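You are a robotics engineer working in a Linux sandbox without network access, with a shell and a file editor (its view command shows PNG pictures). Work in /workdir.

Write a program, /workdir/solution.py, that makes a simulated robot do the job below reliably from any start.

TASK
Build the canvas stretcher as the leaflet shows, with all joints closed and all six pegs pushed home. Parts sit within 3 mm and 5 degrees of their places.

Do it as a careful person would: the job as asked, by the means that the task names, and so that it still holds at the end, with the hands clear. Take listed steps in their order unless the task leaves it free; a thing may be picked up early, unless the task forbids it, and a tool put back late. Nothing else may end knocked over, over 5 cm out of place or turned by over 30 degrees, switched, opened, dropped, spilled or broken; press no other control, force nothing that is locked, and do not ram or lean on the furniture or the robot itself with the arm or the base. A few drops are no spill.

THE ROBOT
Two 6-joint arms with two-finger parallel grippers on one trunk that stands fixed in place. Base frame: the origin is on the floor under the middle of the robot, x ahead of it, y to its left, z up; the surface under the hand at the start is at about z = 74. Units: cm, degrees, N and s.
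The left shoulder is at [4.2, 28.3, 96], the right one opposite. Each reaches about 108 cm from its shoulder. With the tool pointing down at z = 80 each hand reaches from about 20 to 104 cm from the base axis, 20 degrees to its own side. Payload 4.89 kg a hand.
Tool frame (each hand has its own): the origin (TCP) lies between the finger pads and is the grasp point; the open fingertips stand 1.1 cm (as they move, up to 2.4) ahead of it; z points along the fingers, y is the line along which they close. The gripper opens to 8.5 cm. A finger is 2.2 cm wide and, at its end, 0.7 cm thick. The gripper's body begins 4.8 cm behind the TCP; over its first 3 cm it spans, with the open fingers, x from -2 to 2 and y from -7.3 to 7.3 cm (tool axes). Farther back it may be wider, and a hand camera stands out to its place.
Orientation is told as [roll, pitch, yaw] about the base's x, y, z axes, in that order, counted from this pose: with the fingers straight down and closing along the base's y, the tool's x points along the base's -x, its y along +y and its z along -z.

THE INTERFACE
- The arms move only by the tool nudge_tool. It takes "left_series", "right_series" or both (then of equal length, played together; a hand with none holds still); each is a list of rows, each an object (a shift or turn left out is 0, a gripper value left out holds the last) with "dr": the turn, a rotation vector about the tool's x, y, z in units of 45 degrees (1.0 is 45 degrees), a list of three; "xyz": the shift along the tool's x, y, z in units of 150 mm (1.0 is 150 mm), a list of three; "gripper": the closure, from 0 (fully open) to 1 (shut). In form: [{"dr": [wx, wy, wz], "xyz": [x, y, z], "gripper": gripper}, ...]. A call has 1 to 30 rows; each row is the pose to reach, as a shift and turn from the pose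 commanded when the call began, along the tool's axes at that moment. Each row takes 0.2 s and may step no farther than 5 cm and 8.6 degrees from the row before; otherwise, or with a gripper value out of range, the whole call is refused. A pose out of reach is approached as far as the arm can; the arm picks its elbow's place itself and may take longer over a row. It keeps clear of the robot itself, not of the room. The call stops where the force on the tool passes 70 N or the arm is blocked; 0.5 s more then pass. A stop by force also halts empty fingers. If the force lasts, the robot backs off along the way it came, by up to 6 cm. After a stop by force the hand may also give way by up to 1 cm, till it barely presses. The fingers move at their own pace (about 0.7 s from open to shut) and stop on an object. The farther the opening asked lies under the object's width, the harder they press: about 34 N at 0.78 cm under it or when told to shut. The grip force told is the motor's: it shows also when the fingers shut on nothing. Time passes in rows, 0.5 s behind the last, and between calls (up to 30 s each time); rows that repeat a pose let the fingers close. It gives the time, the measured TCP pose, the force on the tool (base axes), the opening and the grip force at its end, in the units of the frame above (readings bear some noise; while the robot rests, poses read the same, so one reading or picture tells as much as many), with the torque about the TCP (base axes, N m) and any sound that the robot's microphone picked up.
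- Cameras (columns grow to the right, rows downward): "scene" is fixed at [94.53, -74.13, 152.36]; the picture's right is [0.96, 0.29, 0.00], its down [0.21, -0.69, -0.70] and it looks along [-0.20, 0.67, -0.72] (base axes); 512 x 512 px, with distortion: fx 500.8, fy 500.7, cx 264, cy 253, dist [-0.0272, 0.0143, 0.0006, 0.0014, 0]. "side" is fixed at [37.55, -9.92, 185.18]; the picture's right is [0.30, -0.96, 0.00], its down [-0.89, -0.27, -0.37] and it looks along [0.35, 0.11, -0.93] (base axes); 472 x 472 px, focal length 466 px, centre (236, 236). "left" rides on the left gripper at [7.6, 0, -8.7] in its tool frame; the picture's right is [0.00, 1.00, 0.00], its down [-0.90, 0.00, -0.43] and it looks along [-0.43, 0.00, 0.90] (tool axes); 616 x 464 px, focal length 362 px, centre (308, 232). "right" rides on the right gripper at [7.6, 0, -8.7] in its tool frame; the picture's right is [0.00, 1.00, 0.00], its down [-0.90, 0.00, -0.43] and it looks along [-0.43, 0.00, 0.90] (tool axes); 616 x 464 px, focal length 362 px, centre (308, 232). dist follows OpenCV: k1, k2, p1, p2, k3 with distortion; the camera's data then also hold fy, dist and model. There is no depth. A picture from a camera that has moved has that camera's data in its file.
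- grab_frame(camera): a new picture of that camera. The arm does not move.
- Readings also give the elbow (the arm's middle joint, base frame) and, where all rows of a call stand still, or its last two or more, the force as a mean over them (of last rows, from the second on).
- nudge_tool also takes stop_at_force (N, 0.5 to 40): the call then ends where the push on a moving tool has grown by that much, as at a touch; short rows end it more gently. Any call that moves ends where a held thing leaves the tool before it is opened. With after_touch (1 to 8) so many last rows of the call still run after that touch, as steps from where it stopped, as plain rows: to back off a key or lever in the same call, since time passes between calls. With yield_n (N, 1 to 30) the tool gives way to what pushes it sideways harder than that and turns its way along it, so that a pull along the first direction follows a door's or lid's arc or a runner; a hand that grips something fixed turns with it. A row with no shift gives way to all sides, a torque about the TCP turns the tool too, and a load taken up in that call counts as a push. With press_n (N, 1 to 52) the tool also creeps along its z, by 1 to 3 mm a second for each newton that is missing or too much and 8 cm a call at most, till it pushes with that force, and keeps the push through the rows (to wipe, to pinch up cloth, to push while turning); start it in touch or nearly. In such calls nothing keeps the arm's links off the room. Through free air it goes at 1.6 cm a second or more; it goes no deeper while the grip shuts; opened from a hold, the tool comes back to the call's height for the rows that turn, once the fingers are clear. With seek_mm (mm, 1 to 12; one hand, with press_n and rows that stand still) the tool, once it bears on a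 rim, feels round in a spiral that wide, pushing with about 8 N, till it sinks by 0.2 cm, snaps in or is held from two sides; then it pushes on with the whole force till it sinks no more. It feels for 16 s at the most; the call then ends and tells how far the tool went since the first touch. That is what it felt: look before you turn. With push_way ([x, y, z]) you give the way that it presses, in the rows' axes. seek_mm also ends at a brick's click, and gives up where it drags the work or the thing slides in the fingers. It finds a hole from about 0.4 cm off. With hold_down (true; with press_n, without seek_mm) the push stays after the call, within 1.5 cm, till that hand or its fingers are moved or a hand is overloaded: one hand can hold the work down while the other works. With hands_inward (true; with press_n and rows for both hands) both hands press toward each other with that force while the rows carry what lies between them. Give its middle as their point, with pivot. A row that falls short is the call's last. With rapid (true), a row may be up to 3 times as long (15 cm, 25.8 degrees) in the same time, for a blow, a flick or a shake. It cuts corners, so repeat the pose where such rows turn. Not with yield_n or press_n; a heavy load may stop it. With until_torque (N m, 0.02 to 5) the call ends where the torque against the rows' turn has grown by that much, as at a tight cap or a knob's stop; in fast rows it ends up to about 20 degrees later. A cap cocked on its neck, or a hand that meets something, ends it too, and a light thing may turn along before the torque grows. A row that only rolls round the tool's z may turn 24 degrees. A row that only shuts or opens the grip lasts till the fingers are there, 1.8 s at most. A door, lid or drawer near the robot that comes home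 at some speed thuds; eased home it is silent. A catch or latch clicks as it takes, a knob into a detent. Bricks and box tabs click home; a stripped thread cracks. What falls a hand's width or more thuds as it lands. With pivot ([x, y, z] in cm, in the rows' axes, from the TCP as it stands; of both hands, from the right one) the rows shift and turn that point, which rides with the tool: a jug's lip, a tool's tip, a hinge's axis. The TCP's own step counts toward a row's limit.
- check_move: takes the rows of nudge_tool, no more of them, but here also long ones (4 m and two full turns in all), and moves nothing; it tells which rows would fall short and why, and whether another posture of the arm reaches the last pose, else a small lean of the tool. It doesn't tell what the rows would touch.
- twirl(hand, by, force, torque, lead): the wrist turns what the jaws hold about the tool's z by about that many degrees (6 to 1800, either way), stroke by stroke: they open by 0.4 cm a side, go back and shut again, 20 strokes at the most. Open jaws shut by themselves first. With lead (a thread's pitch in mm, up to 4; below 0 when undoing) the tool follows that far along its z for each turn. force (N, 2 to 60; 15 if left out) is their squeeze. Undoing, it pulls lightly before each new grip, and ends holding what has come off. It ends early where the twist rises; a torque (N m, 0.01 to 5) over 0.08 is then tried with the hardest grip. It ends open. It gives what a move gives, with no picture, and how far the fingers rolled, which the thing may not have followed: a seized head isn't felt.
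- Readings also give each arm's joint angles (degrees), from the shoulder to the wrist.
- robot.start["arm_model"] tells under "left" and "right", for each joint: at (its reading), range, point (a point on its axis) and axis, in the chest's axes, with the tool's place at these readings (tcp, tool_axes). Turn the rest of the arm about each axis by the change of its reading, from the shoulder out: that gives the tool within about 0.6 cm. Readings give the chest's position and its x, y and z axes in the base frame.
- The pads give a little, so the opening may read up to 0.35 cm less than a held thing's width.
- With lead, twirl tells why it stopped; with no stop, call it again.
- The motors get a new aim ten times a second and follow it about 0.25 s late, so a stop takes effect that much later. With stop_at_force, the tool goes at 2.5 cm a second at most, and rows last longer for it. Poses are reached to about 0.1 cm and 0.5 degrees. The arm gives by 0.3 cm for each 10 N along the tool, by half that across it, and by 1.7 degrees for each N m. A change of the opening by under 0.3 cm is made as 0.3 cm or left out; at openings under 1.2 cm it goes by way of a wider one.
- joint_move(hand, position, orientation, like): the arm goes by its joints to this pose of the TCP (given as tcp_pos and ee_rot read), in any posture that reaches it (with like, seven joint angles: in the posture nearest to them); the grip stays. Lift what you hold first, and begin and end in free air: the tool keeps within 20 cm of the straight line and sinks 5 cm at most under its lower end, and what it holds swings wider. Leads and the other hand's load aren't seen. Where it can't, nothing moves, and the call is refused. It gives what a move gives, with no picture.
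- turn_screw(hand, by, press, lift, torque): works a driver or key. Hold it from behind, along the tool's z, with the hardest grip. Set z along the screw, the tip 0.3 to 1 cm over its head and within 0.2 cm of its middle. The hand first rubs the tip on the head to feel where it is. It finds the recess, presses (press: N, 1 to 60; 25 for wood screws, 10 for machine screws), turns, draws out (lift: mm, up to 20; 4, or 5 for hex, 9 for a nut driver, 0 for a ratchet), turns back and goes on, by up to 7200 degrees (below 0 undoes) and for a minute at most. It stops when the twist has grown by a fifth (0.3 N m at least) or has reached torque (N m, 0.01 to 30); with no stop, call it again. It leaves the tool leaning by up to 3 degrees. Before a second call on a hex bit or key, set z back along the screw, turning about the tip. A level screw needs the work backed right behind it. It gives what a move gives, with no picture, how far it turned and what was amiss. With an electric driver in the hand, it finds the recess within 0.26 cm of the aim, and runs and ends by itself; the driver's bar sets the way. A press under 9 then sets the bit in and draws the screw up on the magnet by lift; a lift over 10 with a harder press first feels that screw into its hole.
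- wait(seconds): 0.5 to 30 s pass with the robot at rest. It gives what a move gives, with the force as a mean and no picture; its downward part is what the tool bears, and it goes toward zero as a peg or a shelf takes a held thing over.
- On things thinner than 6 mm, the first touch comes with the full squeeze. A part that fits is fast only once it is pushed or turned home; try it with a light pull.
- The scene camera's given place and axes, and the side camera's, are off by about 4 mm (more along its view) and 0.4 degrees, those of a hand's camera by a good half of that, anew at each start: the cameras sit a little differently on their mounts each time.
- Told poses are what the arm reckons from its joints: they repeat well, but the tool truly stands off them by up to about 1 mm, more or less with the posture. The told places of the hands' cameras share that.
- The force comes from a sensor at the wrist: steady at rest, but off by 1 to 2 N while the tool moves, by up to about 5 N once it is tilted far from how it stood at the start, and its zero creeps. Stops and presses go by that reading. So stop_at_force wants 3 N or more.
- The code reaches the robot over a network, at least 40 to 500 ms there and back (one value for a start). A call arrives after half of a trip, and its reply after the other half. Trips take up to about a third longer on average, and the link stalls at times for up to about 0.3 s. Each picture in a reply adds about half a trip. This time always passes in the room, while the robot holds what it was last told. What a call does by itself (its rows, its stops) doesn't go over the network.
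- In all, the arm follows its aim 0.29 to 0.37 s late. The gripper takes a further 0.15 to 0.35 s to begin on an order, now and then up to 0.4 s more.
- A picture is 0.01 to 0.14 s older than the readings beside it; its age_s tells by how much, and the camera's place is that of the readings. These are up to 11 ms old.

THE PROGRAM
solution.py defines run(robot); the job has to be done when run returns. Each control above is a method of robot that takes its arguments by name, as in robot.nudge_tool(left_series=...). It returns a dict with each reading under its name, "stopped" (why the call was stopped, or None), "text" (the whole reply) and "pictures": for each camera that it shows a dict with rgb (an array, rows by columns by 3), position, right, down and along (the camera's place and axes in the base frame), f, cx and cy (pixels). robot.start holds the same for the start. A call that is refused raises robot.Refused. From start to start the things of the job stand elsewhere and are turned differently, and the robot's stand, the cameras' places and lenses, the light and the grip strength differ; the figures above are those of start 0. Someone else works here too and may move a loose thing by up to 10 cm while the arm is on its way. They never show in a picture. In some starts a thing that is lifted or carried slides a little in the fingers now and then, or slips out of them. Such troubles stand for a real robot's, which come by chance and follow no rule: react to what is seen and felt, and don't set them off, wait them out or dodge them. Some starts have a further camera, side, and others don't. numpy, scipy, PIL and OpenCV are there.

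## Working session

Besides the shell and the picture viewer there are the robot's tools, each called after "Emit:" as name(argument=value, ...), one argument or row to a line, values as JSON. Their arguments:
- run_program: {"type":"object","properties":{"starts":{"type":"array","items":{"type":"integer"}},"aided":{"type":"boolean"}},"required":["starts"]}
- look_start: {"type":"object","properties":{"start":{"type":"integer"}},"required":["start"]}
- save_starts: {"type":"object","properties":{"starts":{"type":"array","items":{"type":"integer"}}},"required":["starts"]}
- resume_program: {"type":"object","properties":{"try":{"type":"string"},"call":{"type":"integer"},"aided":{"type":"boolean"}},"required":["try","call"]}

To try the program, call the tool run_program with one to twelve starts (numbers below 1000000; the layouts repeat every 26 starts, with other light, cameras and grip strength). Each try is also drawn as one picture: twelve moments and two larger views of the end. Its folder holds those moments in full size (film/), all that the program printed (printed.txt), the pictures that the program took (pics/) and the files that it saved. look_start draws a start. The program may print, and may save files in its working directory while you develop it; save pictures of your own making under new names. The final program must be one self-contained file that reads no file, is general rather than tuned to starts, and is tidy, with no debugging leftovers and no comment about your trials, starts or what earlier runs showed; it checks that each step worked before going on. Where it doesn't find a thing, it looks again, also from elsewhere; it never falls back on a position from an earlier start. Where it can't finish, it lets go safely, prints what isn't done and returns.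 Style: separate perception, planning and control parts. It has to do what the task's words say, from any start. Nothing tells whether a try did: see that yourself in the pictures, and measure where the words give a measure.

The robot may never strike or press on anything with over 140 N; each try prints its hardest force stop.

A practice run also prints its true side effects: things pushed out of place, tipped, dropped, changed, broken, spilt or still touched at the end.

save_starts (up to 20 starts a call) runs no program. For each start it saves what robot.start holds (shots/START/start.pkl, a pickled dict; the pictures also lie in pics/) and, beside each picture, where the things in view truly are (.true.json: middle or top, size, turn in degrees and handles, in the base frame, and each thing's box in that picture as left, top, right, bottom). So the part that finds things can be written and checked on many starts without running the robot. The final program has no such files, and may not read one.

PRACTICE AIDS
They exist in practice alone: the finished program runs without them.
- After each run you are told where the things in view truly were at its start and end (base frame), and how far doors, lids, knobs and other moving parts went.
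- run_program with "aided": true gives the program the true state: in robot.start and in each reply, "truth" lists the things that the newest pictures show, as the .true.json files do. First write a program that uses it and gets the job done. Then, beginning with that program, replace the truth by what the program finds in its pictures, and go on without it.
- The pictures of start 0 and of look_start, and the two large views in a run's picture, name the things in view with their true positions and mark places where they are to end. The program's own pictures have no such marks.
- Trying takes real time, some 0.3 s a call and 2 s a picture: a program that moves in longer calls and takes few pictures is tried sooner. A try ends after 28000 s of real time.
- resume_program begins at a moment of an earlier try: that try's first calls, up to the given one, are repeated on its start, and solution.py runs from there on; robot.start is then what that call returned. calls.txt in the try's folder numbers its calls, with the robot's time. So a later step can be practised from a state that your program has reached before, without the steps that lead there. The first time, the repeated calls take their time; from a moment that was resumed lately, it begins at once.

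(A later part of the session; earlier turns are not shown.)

```bash
cd /workdir; cat src/60_arm.py src/70_worker.py
```

```text
# ======================================================================================
# Control: the arms
# ======================================================================================

class Trouble(Exception):
    """A step did not go as planned."""


FAULTS = (Trouble, ValueError, ArithmeticError, RuntimeError, cv2.error)


class Station:
    """The robot's latest readings, and its cameras."""

    def __init__(self, robot):
        self.robot = robot
        self.readings = robot.start
        self.gains = {name: white_balance(p["rgb"]) for name, p in robot.start["pictures"].items()}
        self.arms = {name: Arm(self, name) for name in ("left", "right")}

    def picture(self, camera):
        return self.robot.grab_frame(camera=camera)["pictures"][camera]

    def fixed_view(self, camera):
        return View(self.picture(camera), self.gains[camera])


class Arm:
    """One arm: its readings, its moves and its camera."""

    def __init__(self, station, name):
        self.station, self.name = station, name
        start = station.robot.start
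        base = np.add(start["chest position"], start["arm_model"][name]["point"][0])
        self.reach = Reach(base, 1 if name == "left" else -1)
        self.mount = Mount(inverse(self.pose) @ told_camera_pose(start["pictures"][name]))
        self.first_heading = heading(self.pose[:3, 3] - base)
        self.aim = self.pose

    def _reading(self, key):
        return self.station.readings[f"{self.name}_{key}"]

    @property
    def pose(self):
        axes = Rotation.from_euler("xyz", self._reading("ee_rot"), degrees=True).as_matrix()
        return make_pose(self._reading("tcp_pos"), axes @ TOOL_DOWN)

    @property
    def force(self):
        return np.array(self._reading("force"), float)

    @property
    def opening(self):
        return float(self._reading("width"))

    def view(self, picture=None):
        picture = picture or self.station.picture(self.name)
        return View(picture, self.station.gains[self.name], self.mount, self.pose, self.opening)

    def _play(self, poses, opening=None, **options):
        """Sends one call of rows. Returns whether a force or a limit ended it early."""
        rows = []
        for pose in poses:
            twist = to_twist(inverse(self.aim) @ pose)
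            rows.append({"xyz": (twist[:3] / 15).tolist(), "dr": (twist[3:] / 45).tolist()})
            if opening is not None:
                rows[-1]["gripper"] = float(np.clip(1 - opening / OPEN, 0, 1))
        robot = self.station.robot
        try:
            reply = robot.nudge_tool(**{f"{self.name}_series": rows}, **options)
        except robot.Refused as refusal:
            raise Trouble(f"a move of the {self.name} arm was refused: {refusal}") from refusal
        self.station.readings = reply
        ended = bool(reply["stopped"]) or "as far as the arm can" in reply["text"]
        self.aim = self.pose if ended else poses[-1]
        if "left the tool" in (reply["stopped"] or ""):
            raise Trouble(f"the {self.name} hand lost what it held")
        return ended

    def follow(self, poses, opening=None, **options):
        """Plays any number of rows; returns whether they ended early."""
        return any(self._play(poses[i:i + 30], opening, **options) for i in range(0, len(poses), 30))

    def move(self, *goals, opening=None, stride=4.0, swing=8.0):
        """Goes through free air by way of the goals."""
        way = [self.aim]
        for goal in goals:
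            way += self.reach.between(way[-1], goal, stride, swing)
        if self.follow(way[1:] + way[-1:], opening):
            reason = self.station.readings["stopped"] or "out of reach"
            nearest = int(np.argmin([difference(pose, self.aim)[0] for pose in way]))
            self.follow(self.reach.between(self.aim, way[max(0, nearest - 2)], 2.0, 6.0))
            raise Trouble(f"the {self.name} arm was stopped on its way: {reason}")
        self.aim = self.pose

    def settle(self, goal, point=(0, 0, 0), within=0.03):
        """Goes to a pose and corrects until a point that rides with the tool is where it should be."""
        for _ in range(4):
            miss = np.linalg.norm(carry(self.pose, point) - carry(goal, point))
            if miss < within and difference(self.pose, goal)[1] < 0.25:
                break
            self.aim = self.pose
            self.move(goal, stride=2.0)

    def feel(self, goal, force, stride=0.3):
        """Goes slowly toward a goal; returns whether it met something on the way."""
        return self.follow(self.reach.between(self.aim, goal, stride, 10 * stride) + [goal], stop_at_force=force)

    def press(self, force):
        """Pushes straight down with a force; returns the pose that it came to."""
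        self._play([self.aim] * 10, press_n=force, push_way=(-UP @ self.aim[:3, :3]).tolist())
        self.aim = self.pose
        return self.pose

    def grip(self, opening):
        self._play([self.aim] * 5, opening)


# ======================================================================================
# Control: looking, taking and putting down
# ======================================================================================

class Worker:
    """Uses one arm at a time to look at things and to move them."""

    def __init__(self, robot):
        self.station = Station(robot)
        self.scene = self.planner = self.builder = self.helper = None
        self.active = None
        self.resting = set()
        self.load = self.held = None

    @property
    def arms(self):
        return [arm for arm in (self.builder, self.helper) if arm.mount.calibrated]

    # ---- moving through free air

    def travel(self, arm, *goals, opening=None):
        """Goes up until hand and load are above everything, then to the goals, keeping above it."""
        self.take_turn(arm)
        self._fly(arm, goals, opening)

    def _fly(self, arm, goals, opening=None):
        body = np.r_[hand_points(0.0), hand_points(OPEN)]
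        floor, stride, swing = TABLE_Z + 7, 4.0, 8.0
        if self.scene is not None:
            floor = self.planner.safe_height()
        if self.load is not None:
            thing = self.load.thing
            body = np.r_[hand_points(round(self.load.grasp.width, 1)), carry(self.held, thing.shape.corners)]
            floor, stride, swing = self.planner.safe_height(thing) + 0.7 * (thing.shape is not PEG), 2.5, 6.0

        def raised(pose):
            return shifted(pose, max(0.0, floor - carry(pose, body)[:, 2].min()) * UP)

        if raised(arm.aim)[2, 3] > arm.aim[2, 3] + 0.5:
            arm.move(raised(arm.aim), stride=1.5)
        way = [arm.aim]
        for goal in goals:
            way += [raised(pose) for pose in arm.reach.between(way[-1], raised(goal), stride, swing)]
        if goals:
            arm.move(*way[1:], opening=opening, stride=4.8, swing=8.4)

    def take_turn(self, arm):
        """Makes an arm the working one, after drawing the other back."""
        for other in self.station.arms.values():
            if other is not arm and self.scene is not None:
                self.rest(other)
        self.resting.discard(arm)
        self.active = arm

    def rest(self, arm):
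        if arm not in self.resting:
            self.active = arm
            self._fly(arm, [shifted(arm.aim, max(0.0, 90 - arm.aim[2, 3]) * UP), self.planner.resting_pose(arm)])
            self.resting.add(arm)

    # ---- looking

    def set_up(self):
        """Finds the rack, picks the arm that builds there, and measures its camera."""
        for rack in self._rack_candidates():
            arms = sorted(self.station.arms.values(), key=lambda arm: np.linalg.norm(arm.reach.base - rack.middle))
            arm = arms[0]
            yaw = tool_yaw(arm.reach.with_roll(rack.middle, -UP, 0.0))
            self.travel(arm, within_reach(arm, sighting(arm, rack.middle, 34, yaw))[0], opening=OPEN)
            view = arm.view()
            score, rack = find_rack(view)
            if score > 0.2:
                rack = laid_flat(fit_thing(rack, [view], reaches=COARSE)[0])
                self.builder, self.helper = arms
                self.scene = Scene(Thing(RACK, toward_board(rack, view)))
                self.planner = Planner(self.scene)
                if self.calibrate(arm, self.scene.rack):
                    return
                self.scene = self.planner = None
        raise Trouble("the peg rack was not found")

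    def _rack_candidates(self):
        """Likely places of the rack: first from the start's pictures, then from a sweep of each hand."""
        station = self.station
        pictures = station.robot.start["pictures"]
        views = [View(pictures[name], station.gains[name]) for name in pictures if name not in station.arms]
        views += [arm.view(pictures[name]) for name, arm in station.arms.items()]
        doubtful = []
        for view in views:
            score, rack = find_rack(view)
            if score > 0.4:
                yield rack
            elif score > 0.15:
                doubtful.append((score, rack))
        yield from (rack for _, rack in sorted(doubtful, key=lambda pair: -pair[0]))
        for arm in station.arms.values():
            for more in (0, -15, 15):
                place = arm.reach.base + 66 * level(arm.first_heading + more) + 14 * UP
                self.travel(arm, arm.reach.with_roll(place, -UP, 0.0), opening=OPEN)
                score, rack = find_rack(arm.view())
                if score > 0.15:
                    yield rack

    def calibrate(self, arm, target):
        views = []
        for pose in calibration_poses(arm, target.middle):
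            self.travel(arm, pose, opening=OPEN)
            views.append(arm.view())
        fitted, share = calibrate_mount(arm.mount, views, target, self.scene.things(target))
        arm.mount.calibrated = share > 0.65
        if arm.mount.calibrated:
            target.pose = laid_flat(fitted).pose
        else:
            arm.mount.correction = np.eye(4)
        return arm.mount.calibrated

    def survey(self):
        """Looks over the whole board and finds every part anew."""
        scene, views = self.scene, {self.builder: [], self.helper: []}
        for arm, pose in self.planner.survey_poses(self.builder, self.helper):
            self.travel(arm, pose, opening=OPEN)
            views[arm].append(arm.view())
        every = views[self.builder] + views[self.helper]
        scene.rack.pose = track_rack(scene.rack, views[self.builder], scene.things(scene.rack)).pose
        found = find_bars(every, scene.board)
        if min(score for score, _ in found) < 0.5:
            raise Trouble("not all five bars were found")
        scene.bars = [bar for _, bar in found]
        scene.pegs = find_pegs(every, scene.board, [scene.board] + scene.solids())
        if views[self.helper] and not self.helper.mount.calibrated:
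            targets = sorted(scene.bars, key=lambda bar: abs(scene.on_site(bar.middle)[0]) / 4
                             - min(8.0, self.helper.reach.spare(tool_pose(bar.middle + 12 * UP, 0))))
            any(self.calibrate(self.helper, bar) for bar in targets[:2])
        for bar in scene.bars:
            fits = [scene.fit_bar(bar, near) for arm in views
                    if (near := [view for view in views[arm] if 0 < view.depth(bar.middle) < 50])]
            if fits:
                scene.place(bar, max(fits, key=lambda fit: fit[1] * fit[2])[0].pose)
        scene.pegs = find_pegs(every, scene.board, [scene.board] + scene.solids())

    def look(self, arm, point, distance, yaw, row=-8.0, avoid=None):
        pose = self.planner.viewpoint(arm, point, distance, yaw, row, avoid)
        if pose is None:
            raise Trouble(f"the {arm.name} hand cannot get a view of {np.round(point, 1)}")
        self.travel(arm, pose, opening=OPEN)
        return arm.view()

    def expect(self, *views):
        if not all(self.scene.agrees_with(view, 1 + self.planner.variety) for view in views):
            raise Trouble("things are not where they were")

    def refit(self, views, *things, reaches=(0.8, 0.4, 0.2, 0.1), spread=ON_LEVEL):
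        """Updates things that lie flat from new views."""
        for thing in things:
            fitted, share, hits = self.scene.fit_flat(thing, views, reaches, spread)
            if share < 0.5 or hits < 12:
                raise Trouble(f"a {thing.shape.name} is not seen where it should be")
            self.scene.place(thing, laid_flat(fitted).pose)

    def refit_together(self, view, thing, riders):
        """Updates things that are fixed to each other from a view that may show only some of them."""
        if not self.scene.in_sight([thing, *riders], view):
            return
        fitted, share, hits = fit_thing(thing, [view], self.scene.things(), ONLY_SHIFTED, (0.8, 0.4, 0.2, 0.1), riders)
        if share < 0.5 or hits < 12:
            raise Trouble(f"a {thing.shape.name} is not seen where it should be")
        motion = fitted.pose @ inverse(thing.pose)
        for member in (thing, *riders):
            member.pose = laid_flat(Thing(member.shape, motion @ member.pose)).pose

    def inspect(self, arm, thing, yaw):
        """Takes a close look at a bar or a peg and updates its pose."""
        scene = self.scene
        if thing.shape is PEG:
            views = [self.look(arm, thing.middle, 18, yaw, 5)]
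            if not any(scene.peg_in(hole) is thing for hole in scene.rack.holes):
                views.append(self.look(arm, thing.middle, 18, yaw, 5, views[0].pose[:3, 3]))
            _, guesses = match_pegs(thing.head, views, [scene.board] + scene.solids(), [p for p in scene.pegs if p is not thing])
            guess = min(guesses, key=lambda peg: np.linalg.norm(peg.head - thing.head), default=None)
            fitted, share, _ = fit_peg(guess, views, scene.things(thing)) if guess else (None, 0.0, 0)
        else:
            distance = 27 if thing.shape is LONG else 23
            views = [self.look(arm, thing.middle, distance, yaw, -3)]
            fitted, share, _ = scene.fit_bar(thing, views)
            if share < 0.75 or not is_flat(fitted):
                views.append(self.look(arm, thing.middle, distance, yaw, -3, views[0].pose[:3, 3]))
                fitted, share, _ = scene.fit_bar(thing, views)
        if share < 0.5:
            raise Trouble(f"a {thing.shape.name} is not seen where it should be")
        scene.place(thing, fitted.pose)
        self.expect(views[-1])

    # ---- taking and putting down

    def take(self, transfer):
        """Closes the hand on a thing where it lies."""
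        arm, thing, grasp, _ = transfer
        above = shifted(grasp.tool, 2.5 * rising_way(grasp.tool))
        self.travel(arm, above, opening=grasp.opening)
        arm.settle(shifted(above, (arm.aim[2, 3] - above[2, 3]) * UP), (0, 0, 2), 0.08)
        if arm.feel(above, 8, 0.5) or arm.feel(grasp.tool, 8):
            raise Trouble(f"the fingers met something on their way to a {thing.shape.name}")
        arm.settle(grasp.tool, (0, 0, 2), 0.06)
        arm.grip(max(0.0, grasp.width - 1.2))
        if not -0.45 < arm.opening - grasp.width < 0.2:
            raise Trouble(f"the grip on a {thing.shape.name} failed")
        self.load, self.held = transfer, grasp.held

    def lift_to(self, goal):
        """Carries the load to above a pose, turning a bar where it has room to turn."""
        arm, tool = self.load.arm, goal @ inverse(self.held)
        if self.load.thing.shape is PEG:
            return self.travel(arm, tool)
        start, site = arm.aim, self.scene.site
        body = carry(self.held, self.load.thing.shape.corners)

        def inward(pose):
            return shifted(pose, -max(0.0, self.scene.on_site(pose[:3, 3])[0]) * site[:3, 0])

        def cost(way):
            poses = [p for a, b in zip([start] + way, way) for p in arm.reach.between(a, b, 5.0, 15.0)]
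            return max(self.planner.trespass(carry(shifted(p, 4 * UP), body)) for p in poses) + 0.01 * len(poses)

        self.travel(arm, *min(([tool], [inward(start), inward(tool), tool]), key=cost))

    def put_down(self, goal):
        """Carries the load to a pose, lowers it until it is borne, and lets go."""
        self.lift_to(goal)
        arm, tool = self.load.arm, goal @ inverse(self.held)
        arm.settle(shifted(tool, (arm.aim[2, 3] - tool[2, 3]) * UP), self.held[:3, 3], 0.1)
        arm.feel(tool, 10)
        early = arm.pose[2, 3] - tool[2, 3]
        self.release()
        if early > 1.0:
            raise Trouble("the load met something before it was down")

    def release(self):
        arm, thing, grasp, _ = self.load
        thing.pose = arm.pose @ self.held
        if thing.shape is not PEG:
            thing.pose = laid_flat(thing).pose
        self.load = None
        arm.grip(grasp.opening)
        arm.move(shifted(arm.aim, 2.5 * rising_way(arm.aim)), stride=0.8)

    def relocate(self, thing, plan):
        """Moves a thing as `plan()` says, which is asked again after a close look. False if it has no way."""
        transfer = plan()
        if transfer is None:
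            return False
        self.inspect(transfer.arm, thing, tool_yaw(transfer.grasp.tool))
        transfer = plan()
        if transfer is None:
            raise Trouble(f"a {thing.shape.name} cannot be taken as it lies")
        self.take(transfer)
        self.put_down(transfer.goal)
        return True

    def draw_along(self, stroke):
        """Lowers the fingertips, lets them bear lightly on whatever they meet, and moves them along."""
        arm, start, way, opening = stroke
        self.travel(arm, start, opening=opening)
        arm.grip(opening)
        arm.settle(shifted(start, (arm.aim[2, 3] - start[2, 3]) * UP), (0, 0, 2), 0.08)
        if arm.feel(start, 4, 0.2):
            arm.press(6)
        arm.feel(shifted(arm.aim, way), 8, 0.12)
        arm.move(shifted(arm.aim, 4 * UP - 0.4 * way), stride=0.8)

    def recover(self):
        """After trouble: puts down whatever is still in the hand, lets go, and lifts the hand clear."""
        arm = self.active
        if arm is None:
            return
        with contextlib.suppress(*FAULTS):
            arm.grip(None)
            if self.load is not None and abs(arm.opening - self.load.grasp.width) < 0.6:
                self._set_back()
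        self.load = None
        with contextlib.suppress(*FAULTS):
            arm.grip(min(OPEN, arm.opening + 1.0))
            self._fly(arm, [])

    def _set_back(self):
        """Returns a lifted load to where it was taken from."""
        arm, thing, grasp, _ = self.load
        if carry(arm.pose @ self.held, thing.shape.corners)[:, 2].min() > BOARD_Z + 0.5:
            self.put_down(grasp.tool @ grasp.held)

    def withdraw(self):
        for arm in self.station.arms.values() if self.planner is not None else ():
            with contextlib.suppress(*FAULTS):
                self.rest(arm)
```

```bash
cd /workdir; cat src/00_head.py src/10_geometry.py src/30_scene.py; cat dev/trace.py
```

```text
"""Builds the canvas stretcher: two long bars, three short bars, six pegs.

Lengths are in cm, angles in degrees, forces in N. A pose is a 4 x 4 matrix in the base frame.
"""
import contextlib
import functools
import itertools
from collections import namedtuple

import cv2
import numpy as np
from scipy import ndimage
from scipy.spatial import ConvexHull
from scipy.spatial.transform import Rotation


# ======================================================================================
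# Geometry and the sizes of things
# ======================================================================================

UP = np.array([0.0, 0.0, 1.0])
TOOL_DOWN = np.diag([-1.0, 1.0, -1.0])

TABLE_Z = 74.0
BOARD_LENGTH, BOARD_WIDTH, BOARD_THICK = 88.0, 32.0, 0.9
BAR_WIDTH, BAR_THICK = 3.4, 1.8
BOARD_Z = TABLE_Z + BOARD_THICK
BAR_Z, RACK_Z, RACK_OFFSET = BOARD_Z + BAR_THICK / 2, BOARD_Z + 1.7, 37.0
MORTISE_PITCH = 13.3
SHOULDER, TENON_HOLE, TENON_TIP = 8.6, 10.3, 11.75
ENTRY = TENON_TIP - SHOULDER
PEG_LENGTH, PEG_HEAD, PEG_RADIUS, SHANK_RADIUS = 2.8, 1.2, 0.7, 0.39


def unit(v):
    v = np.asarray(v, float)
    return v / np.maximum(np.linalg.norm(v, axis=-1, keepdims=True), 1e-12)


def cross(a, b):
    return np.array([a[1] * b[2] - a[2] * b[1], a[2] * b[0] - a[0] * b[2], a[0] * b[1] - a[1] * b[0]])


def turn(axis, degrees):
    return Rotation.from_rotvec(unit(axis) * np.radians(degrees)).as_matrix()


def make_pose(place=(0, 0, 0), axes=None):
    pose = np.eye(4)
    pose[:3, 3] = place
    if axes is not None:
        pose[:3, :3] = axes
    return pose


def flat_pose(x, y, z, yaw=0.0):
    return make_pose((x, y, z), turn(UP, yaw))


def inverse(pose):
    return make_pose(-pose[:3, :3].T @ pose[:3, 3], pose[:3, :3].T)


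def carry(pose, points):
    return np.asarray(points, float) @ pose[:3, :3].T + pose[:3, 3]


def shifted(pose, by):
    """The pose moved by a vector given in the base frame."""
    return make_pose(by) @ pose


def from_twist(twist):
    return make_pose(twist[:3], Rotation.from_rotvec(twist[3:], degrees=True).as_matrix())


def to_twist(pose):
    return np.r_[pose[:3, 3], Rotation.from_matrix(pose[:3, :3]).as_rotvec(degrees=True)]


def difference(a, b):
    """Distance and angle between two poses."""
    twist = to_twist(inverse(a) @ b)
    return np.linalg.norm(twist[:3]), np.linalg.norm(twist[3:])


def heading(v):
    return np.degrees(np.arctan2(v[1], v[0]))


def level(yaw):
    return np.array([np.cos(np.radians(yaw)), np.sin(np.radians(yaw)), 0.0])


def wrap(degrees, period=360.0):
    return (degrees + period / 2) % period - period / 2


def slope(v):
    """Angle between a unit vector and straight up."""
    return np.degrees(np.arccos(np.clip(v[2], -1, 1)))


def circle(radius, height, count):
    angle = (np.arange(count) + 0.5) * 2 * np.pi / count
    return np.c_[radius * np.cos(angle), radius * np.sin(angle), np.full(count, height)]


class Shape:
    """A rigid body made of boxes (centre, half sizes), with round holes (x, y, z, radius)."""

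    def __init__(self, name, boxes, holes=(), spacing=0.5):
        self.name = name
        self.boxes = [(np.array(c, float), np.array(h, float)) for c, h in boxes]
        self.holes = np.array(holes, float).reshape(-1, 4)
        self.corners = np.array([c + h * s for c, h in self.boxes
                                 for s in itertools.product((-1, 1), repeat=3)])
        self.edges = self._edge_samples(spacing)

    def _edge_samples(self, spacing):
        """Points on the box edges, each with its direction and its two faces' normals."""
        rows, eye = [], np.eye(3)
        for centre, half in self.boxes:
            for a, b, c in ((0, 1, 2), (1, 2, 0), (2, 0, 1)):
                reach = half[a] - 0.35
                if reach <= 0:
                    continue
                steps = np.linspace(-reach, reach, min(int(2 * reach / spacing) + 1, 60))
                for sb, sc in itertools.product((-1, 1), repeat=2):
                    corner = centre + sb * half[b] * eye[b] + sc * half[c] * eye[c]
                    rows += [(corner + s * eye[a], eye[a], sb * eye[b], sc * eye[c]) for s in steps]
        return np.array(rows)

    def distance(self, local):
        """Signed distance of points given in the shape's own frame."""
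        best = np.full(local.shape[:-1], np.inf)
        for centre, half in self.boxes:
            x, y, z = (np.abs(local[..., i] - centre[i]) - half[i] for i in range(3))
            outside = np.sqrt(np.maximum(x, 0) ** 2 + np.maximum(y, 0) ** 2 + np.maximum(z, 0) ** 2)
            best = np.minimum(best, outside + np.minimum(np.maximum(np.maximum(x, y), z), 0))
        return best

    def ray_entry(self, origin, rays):
        """How many ray lengths lie before the shape is met (inf for a miss), in its own frame."""
        best = np.full(len(rays), np.inf)
        scale = 1 / np.where(np.abs(rays) < 1e-9, 1e-9, rays)
        for centre, half in self.boxes:
            a, b = (centre - half - origin) * scale, (centre + half - origin) * scale
            near, far = np.minimum(a, b).max(1), np.maximum(a, b).min(1)
            best = np.minimum(best, np.where((near < far) & (far > 0), near, np.inf))
        return best


LONG = Shape("long bar", [((0, 0, 0), (15.0, BAR_WIDTH / 2, BAR_THICK / 2))],
             [(k * MORTISE_PITCH, 0, BAR_THICK / 2, 0.41) for k in (-1, 0, 1)])
SHORT = Shape("short bar",
              [((0, 0, 0), (SHOULDER, BAR_WIDTH / 2, BAR_THICK / 2))]
              + [((k * (SHOULDER + TENON_TIP) / 2, 0, 0), ((TENON_TIP - SHOULDER) / 2, 1.2, 0.3)) for k in (-1, 1)],
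              [(k * TENON_HOLE, 0, 0.3, 0.42) for k in (-1, 1)])
RACK = Shape("peg rack", [((0, 0, -0.85), (8.0, 4.5, 0.85))],
             [(6.0 * i, 2.5 * j, 0, 0.45) for i in (-1, 0, 1) for j in (-1, 1)])
BOARD = Shape("board", [((0, 0, -BOARD_THICK / 2), (BOARD_WIDTH / 2, BOARD_LENGTH / 2, BOARD_THICK / 2))])
PEG = Shape("peg", [((0, 0, PEG_LENGTH - PEG_HEAD / 2), (PEG_RADIUS, PEG_RADIUS, PEG_HEAD / 2)),
                    ((0, 0, 0.8), (SHANK_RADIUS, SHANK_RADIUS, 0.8))])


class Thing:
    """A shape at a pose. A bar's x runs along it; a peg's z runs from its tip to its head."""

    def __init__(self, shape, pose):
        self.shape, self.pose = shape, pose

    @property
    def pose(self):
        return self._pose

    @pose.setter
    def pose(self, pose):
        corners = carry(pose, self.shape.corners)
        self._pose, self._inverse, self.bounds = pose, inverse(pose), (corners.min(0), corners.max(0))

    @property
    def middle(self):
        return carry(self.pose, (0, 0, PEG_LENGTH / 2) if self.shape is PEG else (0, 0, 0))

    @property
    def head(self):
        return carry(self.pose, (0, 0, PEG_LENGTH - PEG_HEAD / 2))

    @property
    def holes(self):
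        return carry(self.pose, self.shape.holes[:, :3])

    def distance(self, points):
        return self.shape.distance(carry(self._inverse, points))

    def ray_entry(self, origin, rays):
        return self.shape.ray_entry(carry(self._inverse, origin), rays @ self.pose[:3, :3])


def top_at(point, things):
    """The height of the uppermost surface at a place."""
    origin = np.array([point[0], point[1], TABLE_Z + 20])
    return origin[2] - min([20.0] + [thing.ray_entry(origin, -UP[None])[0] for thing in things])


def peg_pose(head, axis):
    """A peg with the middle of its head at a place and its axis, from tip to head, as given."""
    side = unit(np.cross(UP if abs(axis[2]) < 0.9 else (0, 1, 0), axis))
    return make_pose(head - (PEG_LENGTH - PEG_HEAD / 2) * np.asarray(axis), np.c_[side, np.cross(axis, side), axis])


def tip_reach(opening):
    """How far the fingertips stand ahead of the TCP."""
    return float(np.interp(opening, (0, 1.3, 2.3, 3.4, 4.7, 5.9, 7.2, 8.5),
                           (2.43, 2.45, 2.41, 2.33, 2.15, 1.92, 1.57, 1.1)))


def finger_boxes(opening):
    """One finger as (x half width, y from, y to, z from, z to): pad, its back, knuckle, links."""
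    inner, tip = opening / 2, tip_reach(opening)
    outer = 6.3 + 0.15 * opening
    return [(1.1, inner, inner + 0.75, tip - 3.8, tip),
            (0.8, inner + 0.75, inner + 1.3, tip - 3.8, tip - 0.6),
            (1.9, inner, inner + 1.5, tip - 5.4, tip - 3.7),
            (1.4, inner + 1.3, inner + 3.2, tip - 5.9, tip - 4.3),
            (1.9, 0.6 * inner, (inner + 3.2 + outer) / 2, -7.5, tip - 5.9),
            (1.9, 0.0, outer, -10.0, min(tip - 7.4, -5.0))]


# ======================================================================================
# Perception: what is known of the scene, and how far the work has come
# ======================================================================================

class Scene:
    """The things as last seen.

    The site is the frame at the middle of the rack's inner face: x runs along that face,
    y along the board. The stretcher is built there, with the rack as its backstop.
    """

    def __init__(self, rack):
        self.rack, self.bars, self.pegs = rack, [], []

    @property
    def site(self):
        return self.rack.pose @ make_pose((0, 4.5, -RACK_Z))

    @property
    def board(self):
        return Thing(BOARD, self.rack.pose @ make_pose((0, RACK_OFFSET, BOARD_Z - RACK_Z)))

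    def on_site(self, points):
        return carry(inverse(self.site), points)

    def solids(self, *without):
        return [t for t in [self.rack] + self.bars if t not in without]

    def things(self, *without):
        return [t for t in [self.rack] + self.bars + self.pegs if t not in without]

    def peg_in(self, hole):
        """The peg that stands in a hole, if any."""
        for peg in self.pegs:
            tip = peg.pose[:3, 3] - hole
            if np.hypot(tip[0], tip[1]) < 0.6 and -2.2 < tip[2] < -0.2 and slope(peg.pose[:3, 2]) < 15:
                return peg
        return None

    def shut_in(self):
        """The short bars of a nearly closed frame, whose ends cannot be seen."""
        one, other = (bar for bar in self.bars if bar.shape is LONG)
        x, y, _ = carry(inverse(one.pose), other.middle)
        if abs(x) > 1.0 or abs(abs(y) - 2 * TENON_HOLE) > 0.8 or abs(one.pose[:3, 0] @ other.pose[:3, 0]) < 0.998:
            return []
        between = (one.middle + other.middle) / 2
        return [bar for bar in self.bars if bar.shape is SHORT and abs(bar.pose[:3, 0] @ one.pose[:3, 1]) > 0.99
                and abs((between - bar.middle) @ one.pose[:3, 1]) < 4 and np.linalg.norm(between - bar.middle) < 15]

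    def place(self, thing, pose):
        """Notes a thing's pose. Short bars that are shut in lie midway between the long ones."""
        thing.pose = pose
        between = np.mean([bar.middle for bar in self.bars if bar.shape is LONG], axis=0)
        for bar in self.shut_in():
            along = bar.pose[:3, 0]
            bar.pose = shifted(bar.pose, ((between - bar.middle) @ along) * along)

    def is_joined(self, bar):
        return any(is_engaged(bar, other) or is_engaged(other, bar) for other in self.bars)

    def in_sight(self, things, view):
        """Whether a view shows enough of the things' edges to fit them."""
        return sum(match_edges(view, thing, self.things(thing), 0.1)[4] for thing in things) >= 18

    def fit_flat(self, thing, views, reaches, spread=ON_LEVEL):
        spread = np.minimum(spread, ONLY_ACROSS) if thing in self.shut_in() else spread
        return fit_thing(laid_flat(thing), views, self.things(thing), spread, reaches)

    def fit_bar(self, bar, views):
        flat = self.fit_flat(bar, views, COARSE) if self.is_joined(bar) else (None, 0.0, 0)
        return flat if flat[1] > 0.45 else fit_loose_bar(bar, views, self.things(bar), self.board)

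    def agrees_with(self, view, tolerance=1.0):
        """Whether the wood and peg colours in a view lie where the known things should be."""
        step = 4
        pixels = np.stack(np.meshgrid(*(np.arange(2, size - 2, step) for size in view.size)), -1)
        origin, rays = view.pose[:3, 3], view.rays(pixels)
        spots = self.on_site(view.on_plane(pixels, BAR_Z)).reshape(*pixels.shape[:2], 3)
        depth = view.depth(view.on_plane(pixels, BAR_Z)).reshape(pixels.shape[:2])
        watched = (view.shows(pixels) & (np.abs(spots[..., 0]) < 19) & (np.abs(spots[..., 1] - 32) < 50)
                   & (depth < 45))
        if not watched.any():
            return True
        area = (step * depth / view.focal[0]) ** 2
        slack = int(np.ceil(0.5 / np.sqrt(np.median(area[watched]))))
        things = self.things()
        entries = np.array([thing.ray_entry(origin, rays) for thing in things]).reshape(-1, *depth.shape)
        front = np.where(np.isfinite(entries.min(0)), entries.argmin(0), -1)
        brown = ndimage.binary_opening(view.brown, np.ones((4, 4)))
        for mask, group, limit in ((view.wood, self.bars, 5.0 * tolerance), (brown, self.pegs, 0.6 * tolerance)):
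            seen = mask[pixels[..., 1], pixels[..., 0]] & watched
            expected = np.isin(front, [things.index(thing) for thing in group])
            extra = seen & ~ndimage.binary_dilation(expected, np.ones((3, 3)), slack)
            lacking = watched & ~ndimage.binary_dilation(seen, np.ones((3, 3)), slack) & expected
            for wrong, most in ((extra, limit), (lacking, 2 * limit)):
                labels, count = ndimage.label(wrong)
                if count and ndimage.sum(area, labels, range(1, count + 1)).max() > most:
                    return False
        return True


def is_flat(bar):
    return abs(bar.middle[2] - BAR_Z) < 0.1 and slope(bar.pose[:3, 2]) < 2


def is_engaged(short, long):
    """Whether one of a short bar's tenons is in a mortise of a long bar."""
    pose = inverse(long.pose) @ short.pose
    x, y, z = carry(pose, [(-TENON_TIP, 0, 0), (TENON_TIP, 0, 0)]).T
    inside = (np.abs(wrap(x, MORTISE_PITCH)) < 0.8) & (np.abs(x) < 15) & (np.abs(y) < 2.5) & (np.abs(z) < 0.5)
    inside &= y * np.sign(pose[1, 3]) < BAR_WIDTH / 2 - 0.2
    return short.shape is SHORT and long.shape is LONG and abs(pose[0, 0]) < 0.2 and bool(inside.any())


def facing(bar, direction):
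    """A bar's pose, turned end for end if need be so that its x has the sense of a direction."""
    return bar.pose if bar.pose[:3, 0] @ direction >= 0 else bar.pose @ flat_pose(0, 0, 0, 180)


def near_pose(bar, pose, distance, degrees):
    apart, turned = difference(facing(bar, pose[:3, 0]), pose)
    return is_flat(bar) and apart < distance and turned < degrees


class Progress:
    """Which long bar is the first, which short bars are in it, and where the second one is.

    `frame` is the first long bar's pose with its y toward the short bars. A slot is -1, 0 or 1
    and counts the mortises along that frame's x.
    """

    def __init__(self, scene):
        self.scene = scene
        options = [(bar, bar.pose @ flat_pose(0, 0, 0, yaw)) for bar in scene.bars if bar.shape is LONG for yaw in (0, 180)]
        self.first, self.frame = min(options, key=lambda option: self._rank(*option))
        self.shorts = self._joined(self.first, self.frame)
        self.second = next(bar for bar, _ in options if bar is not self.first)
        self.loose_shorts = [bar for bar in scene.bars if bar.shape is SHORT and bar not in self.shorts.values()]

    def _joined(self, bar, frame):
        joined = {}
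        for short in self.scene.bars if is_flat(bar) else ():
            if short.shape is SHORT and is_flat(short):
                pose = inverse(frame) @ facing(short, frame[:3, 1])
                x, y, _ = carry(pose, (-TENON_HOLE, 0, 0))
                slot = int(np.round(x / MORTISE_PITCH))
                if (abs(slot) <= 1 and abs(x - slot * MORTISE_PITCH) < 0.4 and -0.8 < y < ENTRY - 0.2
                        and abs(heading(pose[:3, 0]) - 90) < 8):
                    joined[slot] = short
        return joined

    def _rank(self, bar, frame):
        pegs = sum(self.scene.peg_in(hole) is not None for hole in bar.holes)
        x, y, _ = self.scene.on_site(bar.middle)
        turned = 1 - frame[:3, 1] @ self.scene.site[:3, 1]
        return -len(self._joined(bar, frame)), pegs == 0, np.hypot(0.3 * x, y) + 4 * turned

    def slot_pose(self, slot, gap=0.0):
        """A short bar in a slot, its x toward the first long bar, its shoulder `gap` short of it."""
        return self.frame @ flat_pose(slot * MORTISE_PITCH, TENON_HOLE + gap, 0, -90)

    def gap(self, slot):
        return carry(inverse(self.frame), self.shorts[slot].middle)[1] - TENON_HOLE

    def tips(self):
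        """Where the free tenon tips are, across and along, against their places in a true frame."""
        tips = [carry(inverse(self.frame) @ facing(self.shorts[slot], self.frame[:3, 1]), (TENON_TIP, 0, 0))
                for slot in (-1, 0, 1)]
        return np.array(tips)[:, :2] - [(slot * MORTISE_PITCH, TENON_HOLE + TENON_TIP) for slot in (-1, 0, 1)]

    def second_holes(self):
        """Where the second long bar's holes are, across and along, against a true frame's."""
        holes = carry(inverse(self.frame) @ facing(self.second, self.frame[:3, 0]), LONG.holes[:, :3])
        return holes[:, :2] - [(slot * MORTISE_PITCH, 2 * TENON_HOLE) for slot in (-1, 0, 1)]

    def second_within(self, across, along):
        off = np.abs(self.second_holes()).max(0)
        return len(self.shorts) == 3 and is_flat(self.second) and off[0] < across and off[1] < along

    def peg_holes(self):
        """The six holes in the leaflet's order, each as (name, bar, place)."""
        return [((side, slot), bar, carry(facing(bar, self.frame[:3, 0]), LONG.holes[slot + 1, :3]))
                for side, bar in (("first", self.first), ("second", self.second)) for slot in (0, -1, 1)]

    def loose_pegs(self):
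        holes = list(self.scene.rack.holes) + [hole for _, _, hole in self.peg_holes()]
        placed = [self.scene.peg_in(hole) for hole in holes]
        return [peg for peg in self.scene.pegs if peg not in placed]

    def score(self):
        """A count that grows with every step of the work."""
        set_in = sum(self.scene.peg_in(hole) is not None for _, _, hole in self.peg_holes())
        return len(self.scene.pegs) - len(self.loose_pegs()) + len(self.shorts) + self.second_within(0.5, 0.3) + set_in

import pickle, time, traceback, sys, resource
np.set_printoptions(precision=3,suppress=True,linewidth=200)
def fmt(t):
    p=getattr(t,'pose',t)
    if getattr(t,'shape',None) is PEG: return f"[{t.middle.round(2)} axis {p[:3,2].round(2)}]"
    return f"[{p[0,3]:.2f} {p[1,3]:.2f} {p[2,3]:.2f} yaw {heading(p[:3,0]):.2f}"+(f" p {np.degrees(np.arcsin(p[2,0])):.1f} r {np.degrees(np.arcsin(p[2,1])):.1f}]" if p[2,2]<0.9999 else ']')
_S={'n':0,'calls':0,'depth':0,'truth':None,'t0':time.time()}
_LOG=open('log.txt','w'); _print=print
def _say(*a): _print(f"{_S['calls']:4d} "+'  '*_S['depth']+' '.join(str(x) for x in a),file=_LOG,flush=True)
def print(*a):
    _say(*a); _print(_S['calls'],*[str(x)[:70] for x in a])
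def _terr(t):
    if not _S['truth']: return ''
    c=[x for x in _S['truth'] if t.shape.name.split()[0] in x['name']]
    if not c: return ''
    x=min(c,key=lambda x:np.linalg.norm(np.subtract(x['centre'],t.middle))); return f"err {np.round(t.middle-x['centre'],2)} tilt {x['tilt']}"
_T={'pic':0,'move':0}
def _pic(self,camera):
    t0=time.time(); r=self.robot.grab_frame(camera=camera); _T['pic']+=time.time()-t0; _S['calls']+=1; _S['truth']=r.get('truth'); p=r['pictures'][camera]
    if camera in self.arms:
        arm=self.arms[camera]; _S['n']+=1
        pickle.dump({'pic':p,'last':{k:v for k,v in self.readings.items() if k!='pictures'},'mount':(arm.mount.told,arm.mount.correction),'gains':self.gains[camera],'hand':camera,'truth':r.get('truth'),
          'things':[(t.shape.name,t.pose) for t in _S['w'].scene.things()] if _S['w'].scene else []},open(f'snap_{_S["n"]}.pkl','wb'))
    return p
Station.picture=_pic
_play0=Arm._play
def _play1(self,poses,opening=None,**o):
    _S['calls']+=1
    t0=time.time(); f0=self.force
    try: r=_play0(self,poses,opening,**o)
    finally:
        _T['move']+=time.time()-t0
        st=self.station.readings
        if st['stopped'] or 'as far as' in st['text'] or 'press_n' in o or (o and np.linalg.norm(self.force-f0)>2.5):
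            _say('·',self.name,{k:v for k,v in o.items() if k!='push_way'},(st['stopped'] or ('SHORT' if 'as far as' in st['text'] else ''))[:_S.setdefault('cut',[22]*9999).pop(0) if st['stopped'] else 9],'dF',self.force-f0,'miss',to_twist(self.pose)[:3]-poses[-1][:3,3],'w',self.opening, st.get('sound') or '')
    return r
Arm._play=_play1
def _wrap(cls,name,pre=None,post=None):
    f=getattr(cls,name)
    def g(self,*a,**k):
        _S['w']=getattr(self,'worker',self if isinstance(self,Worker) else _S.get('w'))
        if pre: _say('>',name,pre(self,*a,**k))
        _S['depth']+=bool(pre)
        try: r=f(self,*a,**k)
        finally: _S['depth']-=bool(pre)
        if post: _say('<',name,f"#{_S['n']}",post(self,r,*a,**k))
        return r
    setattr(cls,name,g)
_wrap(Worker,'set_up',lambda s:'')
_wrap(Worker,'calibrate',None,lambda s,r,arm,t:f"{arm.name} {r} {to_twist(arm.mount.correction)} {fmt(t)}")
_wrap(Worker,'survey',lambda s:'',lambda s,r:'\n          '.join(['']+[t.shape.name+fmt(t) for t in s.scene.solids()]+[' '.join(f'{t.middle.round(1)}/{slope(t.pose[:3,2]):.0f}' for t in s.scene.pegs)]))
_wrap(Worker,'inspect',None,lambda s,r,arm,t,y:f"{arm.name} {t.shape.name} {fmt(t)} {_terr(t)}")
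_wrap(Worker,'take',None,lambda s,r,t:f"{t.arm.name} w {t.arm.opening} open {t.grasp.opening:.1f} cost {t.grasp.cost:.1f} at {t.arm.pose[:3,3]} yaw {tool_yaw(t.arm.pose):.0f} lean {slope(-t.arm.pose[:3,2]):.0f} F {t.arm.force}")
_wrap(Arm,'grip',None,lambda s,r,o:f'{o} -> {s.opening}') if 0 else None
_wrap(Worker,'put_down',None,lambda s,r,g:fmt(g))
_wrap(Worker,'recover',lambda s:f'w {s.active and s.active.opening} '+(traceback.format_exc() if sys.exc_info()[0] not in (None,Trouble) else ''))
for _n in ('park','bring','make_room','lay_out_peg','nudge','clear_round'): _wrap(Job,_n,lambda s,t,*a:t.shape.name+fmt(t))
_wrap(Job,'set_peg',lambda s,p,h,hs:h.shape.name+(str(hs[0]) if len(hs)==1 else ''))
_wrap(Job,'seat_first',lambda s,st,seat:fmt(st.frame)+fmt(seat))
def _state(s,*a,**k):
    st=Progress(s.scene); o=f"A {fmt(inverse(s.scene.site)@st.frame)} rack {fmt(s.scene.rack)} gaps { {k:round(float(st.gap(k)),3) for k in st.shorts} }"
    if len(st.shorts)==3: o+=f" tips {st.tips()[:,0].round(2).tolist()}"
    if st.second_within(3,8): o+=f" B {st.second_holes().T.round(2).tolist()}"
    return o
_wrap(Job,'review',None,_state)
_wrap(Job,'join_short',lambda s,b,slot:slot,_state)
_wrap(Job,'close_gap',lambda s,st,slot:f'{slot} {st.gap(slot):.2f}')
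_wrap(Job,'join_second',lambda s:'')
_wrap(Job,'swing_short',lambda s,st,slot,by:f"{slot} {by:.3f}")
_wrap(Job,'line_up',None,lambda s,r,b,p,w:to_twist(inverse(w())@b.pose))
_wrap(Job,'press_peg',lambda s,n,b,p:n)
_wrap(Arm,'press',lambda s,f,*a:f'{f} at {s.pose[:3,3]}',lambda s,r,f,*a:f'{r[:3,3]} F {s.force}')
_fhp=fit_held_peg
def fit_held_peg(peg,view):
    r=_fhp(peg,view); _say('held peg',f"#{_S['n']}",'tip moved',(r.pose[:3,3]-peg.pose[:3,3])@view.tool[:3,:3],'axis',(r.pose[:3,2]-peg.pose[:3,2])@view.tool[:3,:3]); return r
_run0=run
def run(robot):
    try:
        _run0(robot)
        if _S.get('last_survey',True) and _S['w'].scene:
            try: _S['w'].survey(); _say(_state(_S['w']),[_S['w'].scene.peg_in(h) is not None for _,_,h in Progress(_S['w'].scene).peg_holes()])
            except Trouble as e: _say('END SURVEY',e)
            _S['w'].withdraw()
    finally: _print('real time',round(time.time()-_S['t0'])); _say('real time',round(time.time()-_S['t0']),'pictures',_S['n'],{k:round(v) for k,v in _T.items()},'cpu',round(time.process_time()),'MB',resource.getrusage(0).ru_maxrss//1024)
```

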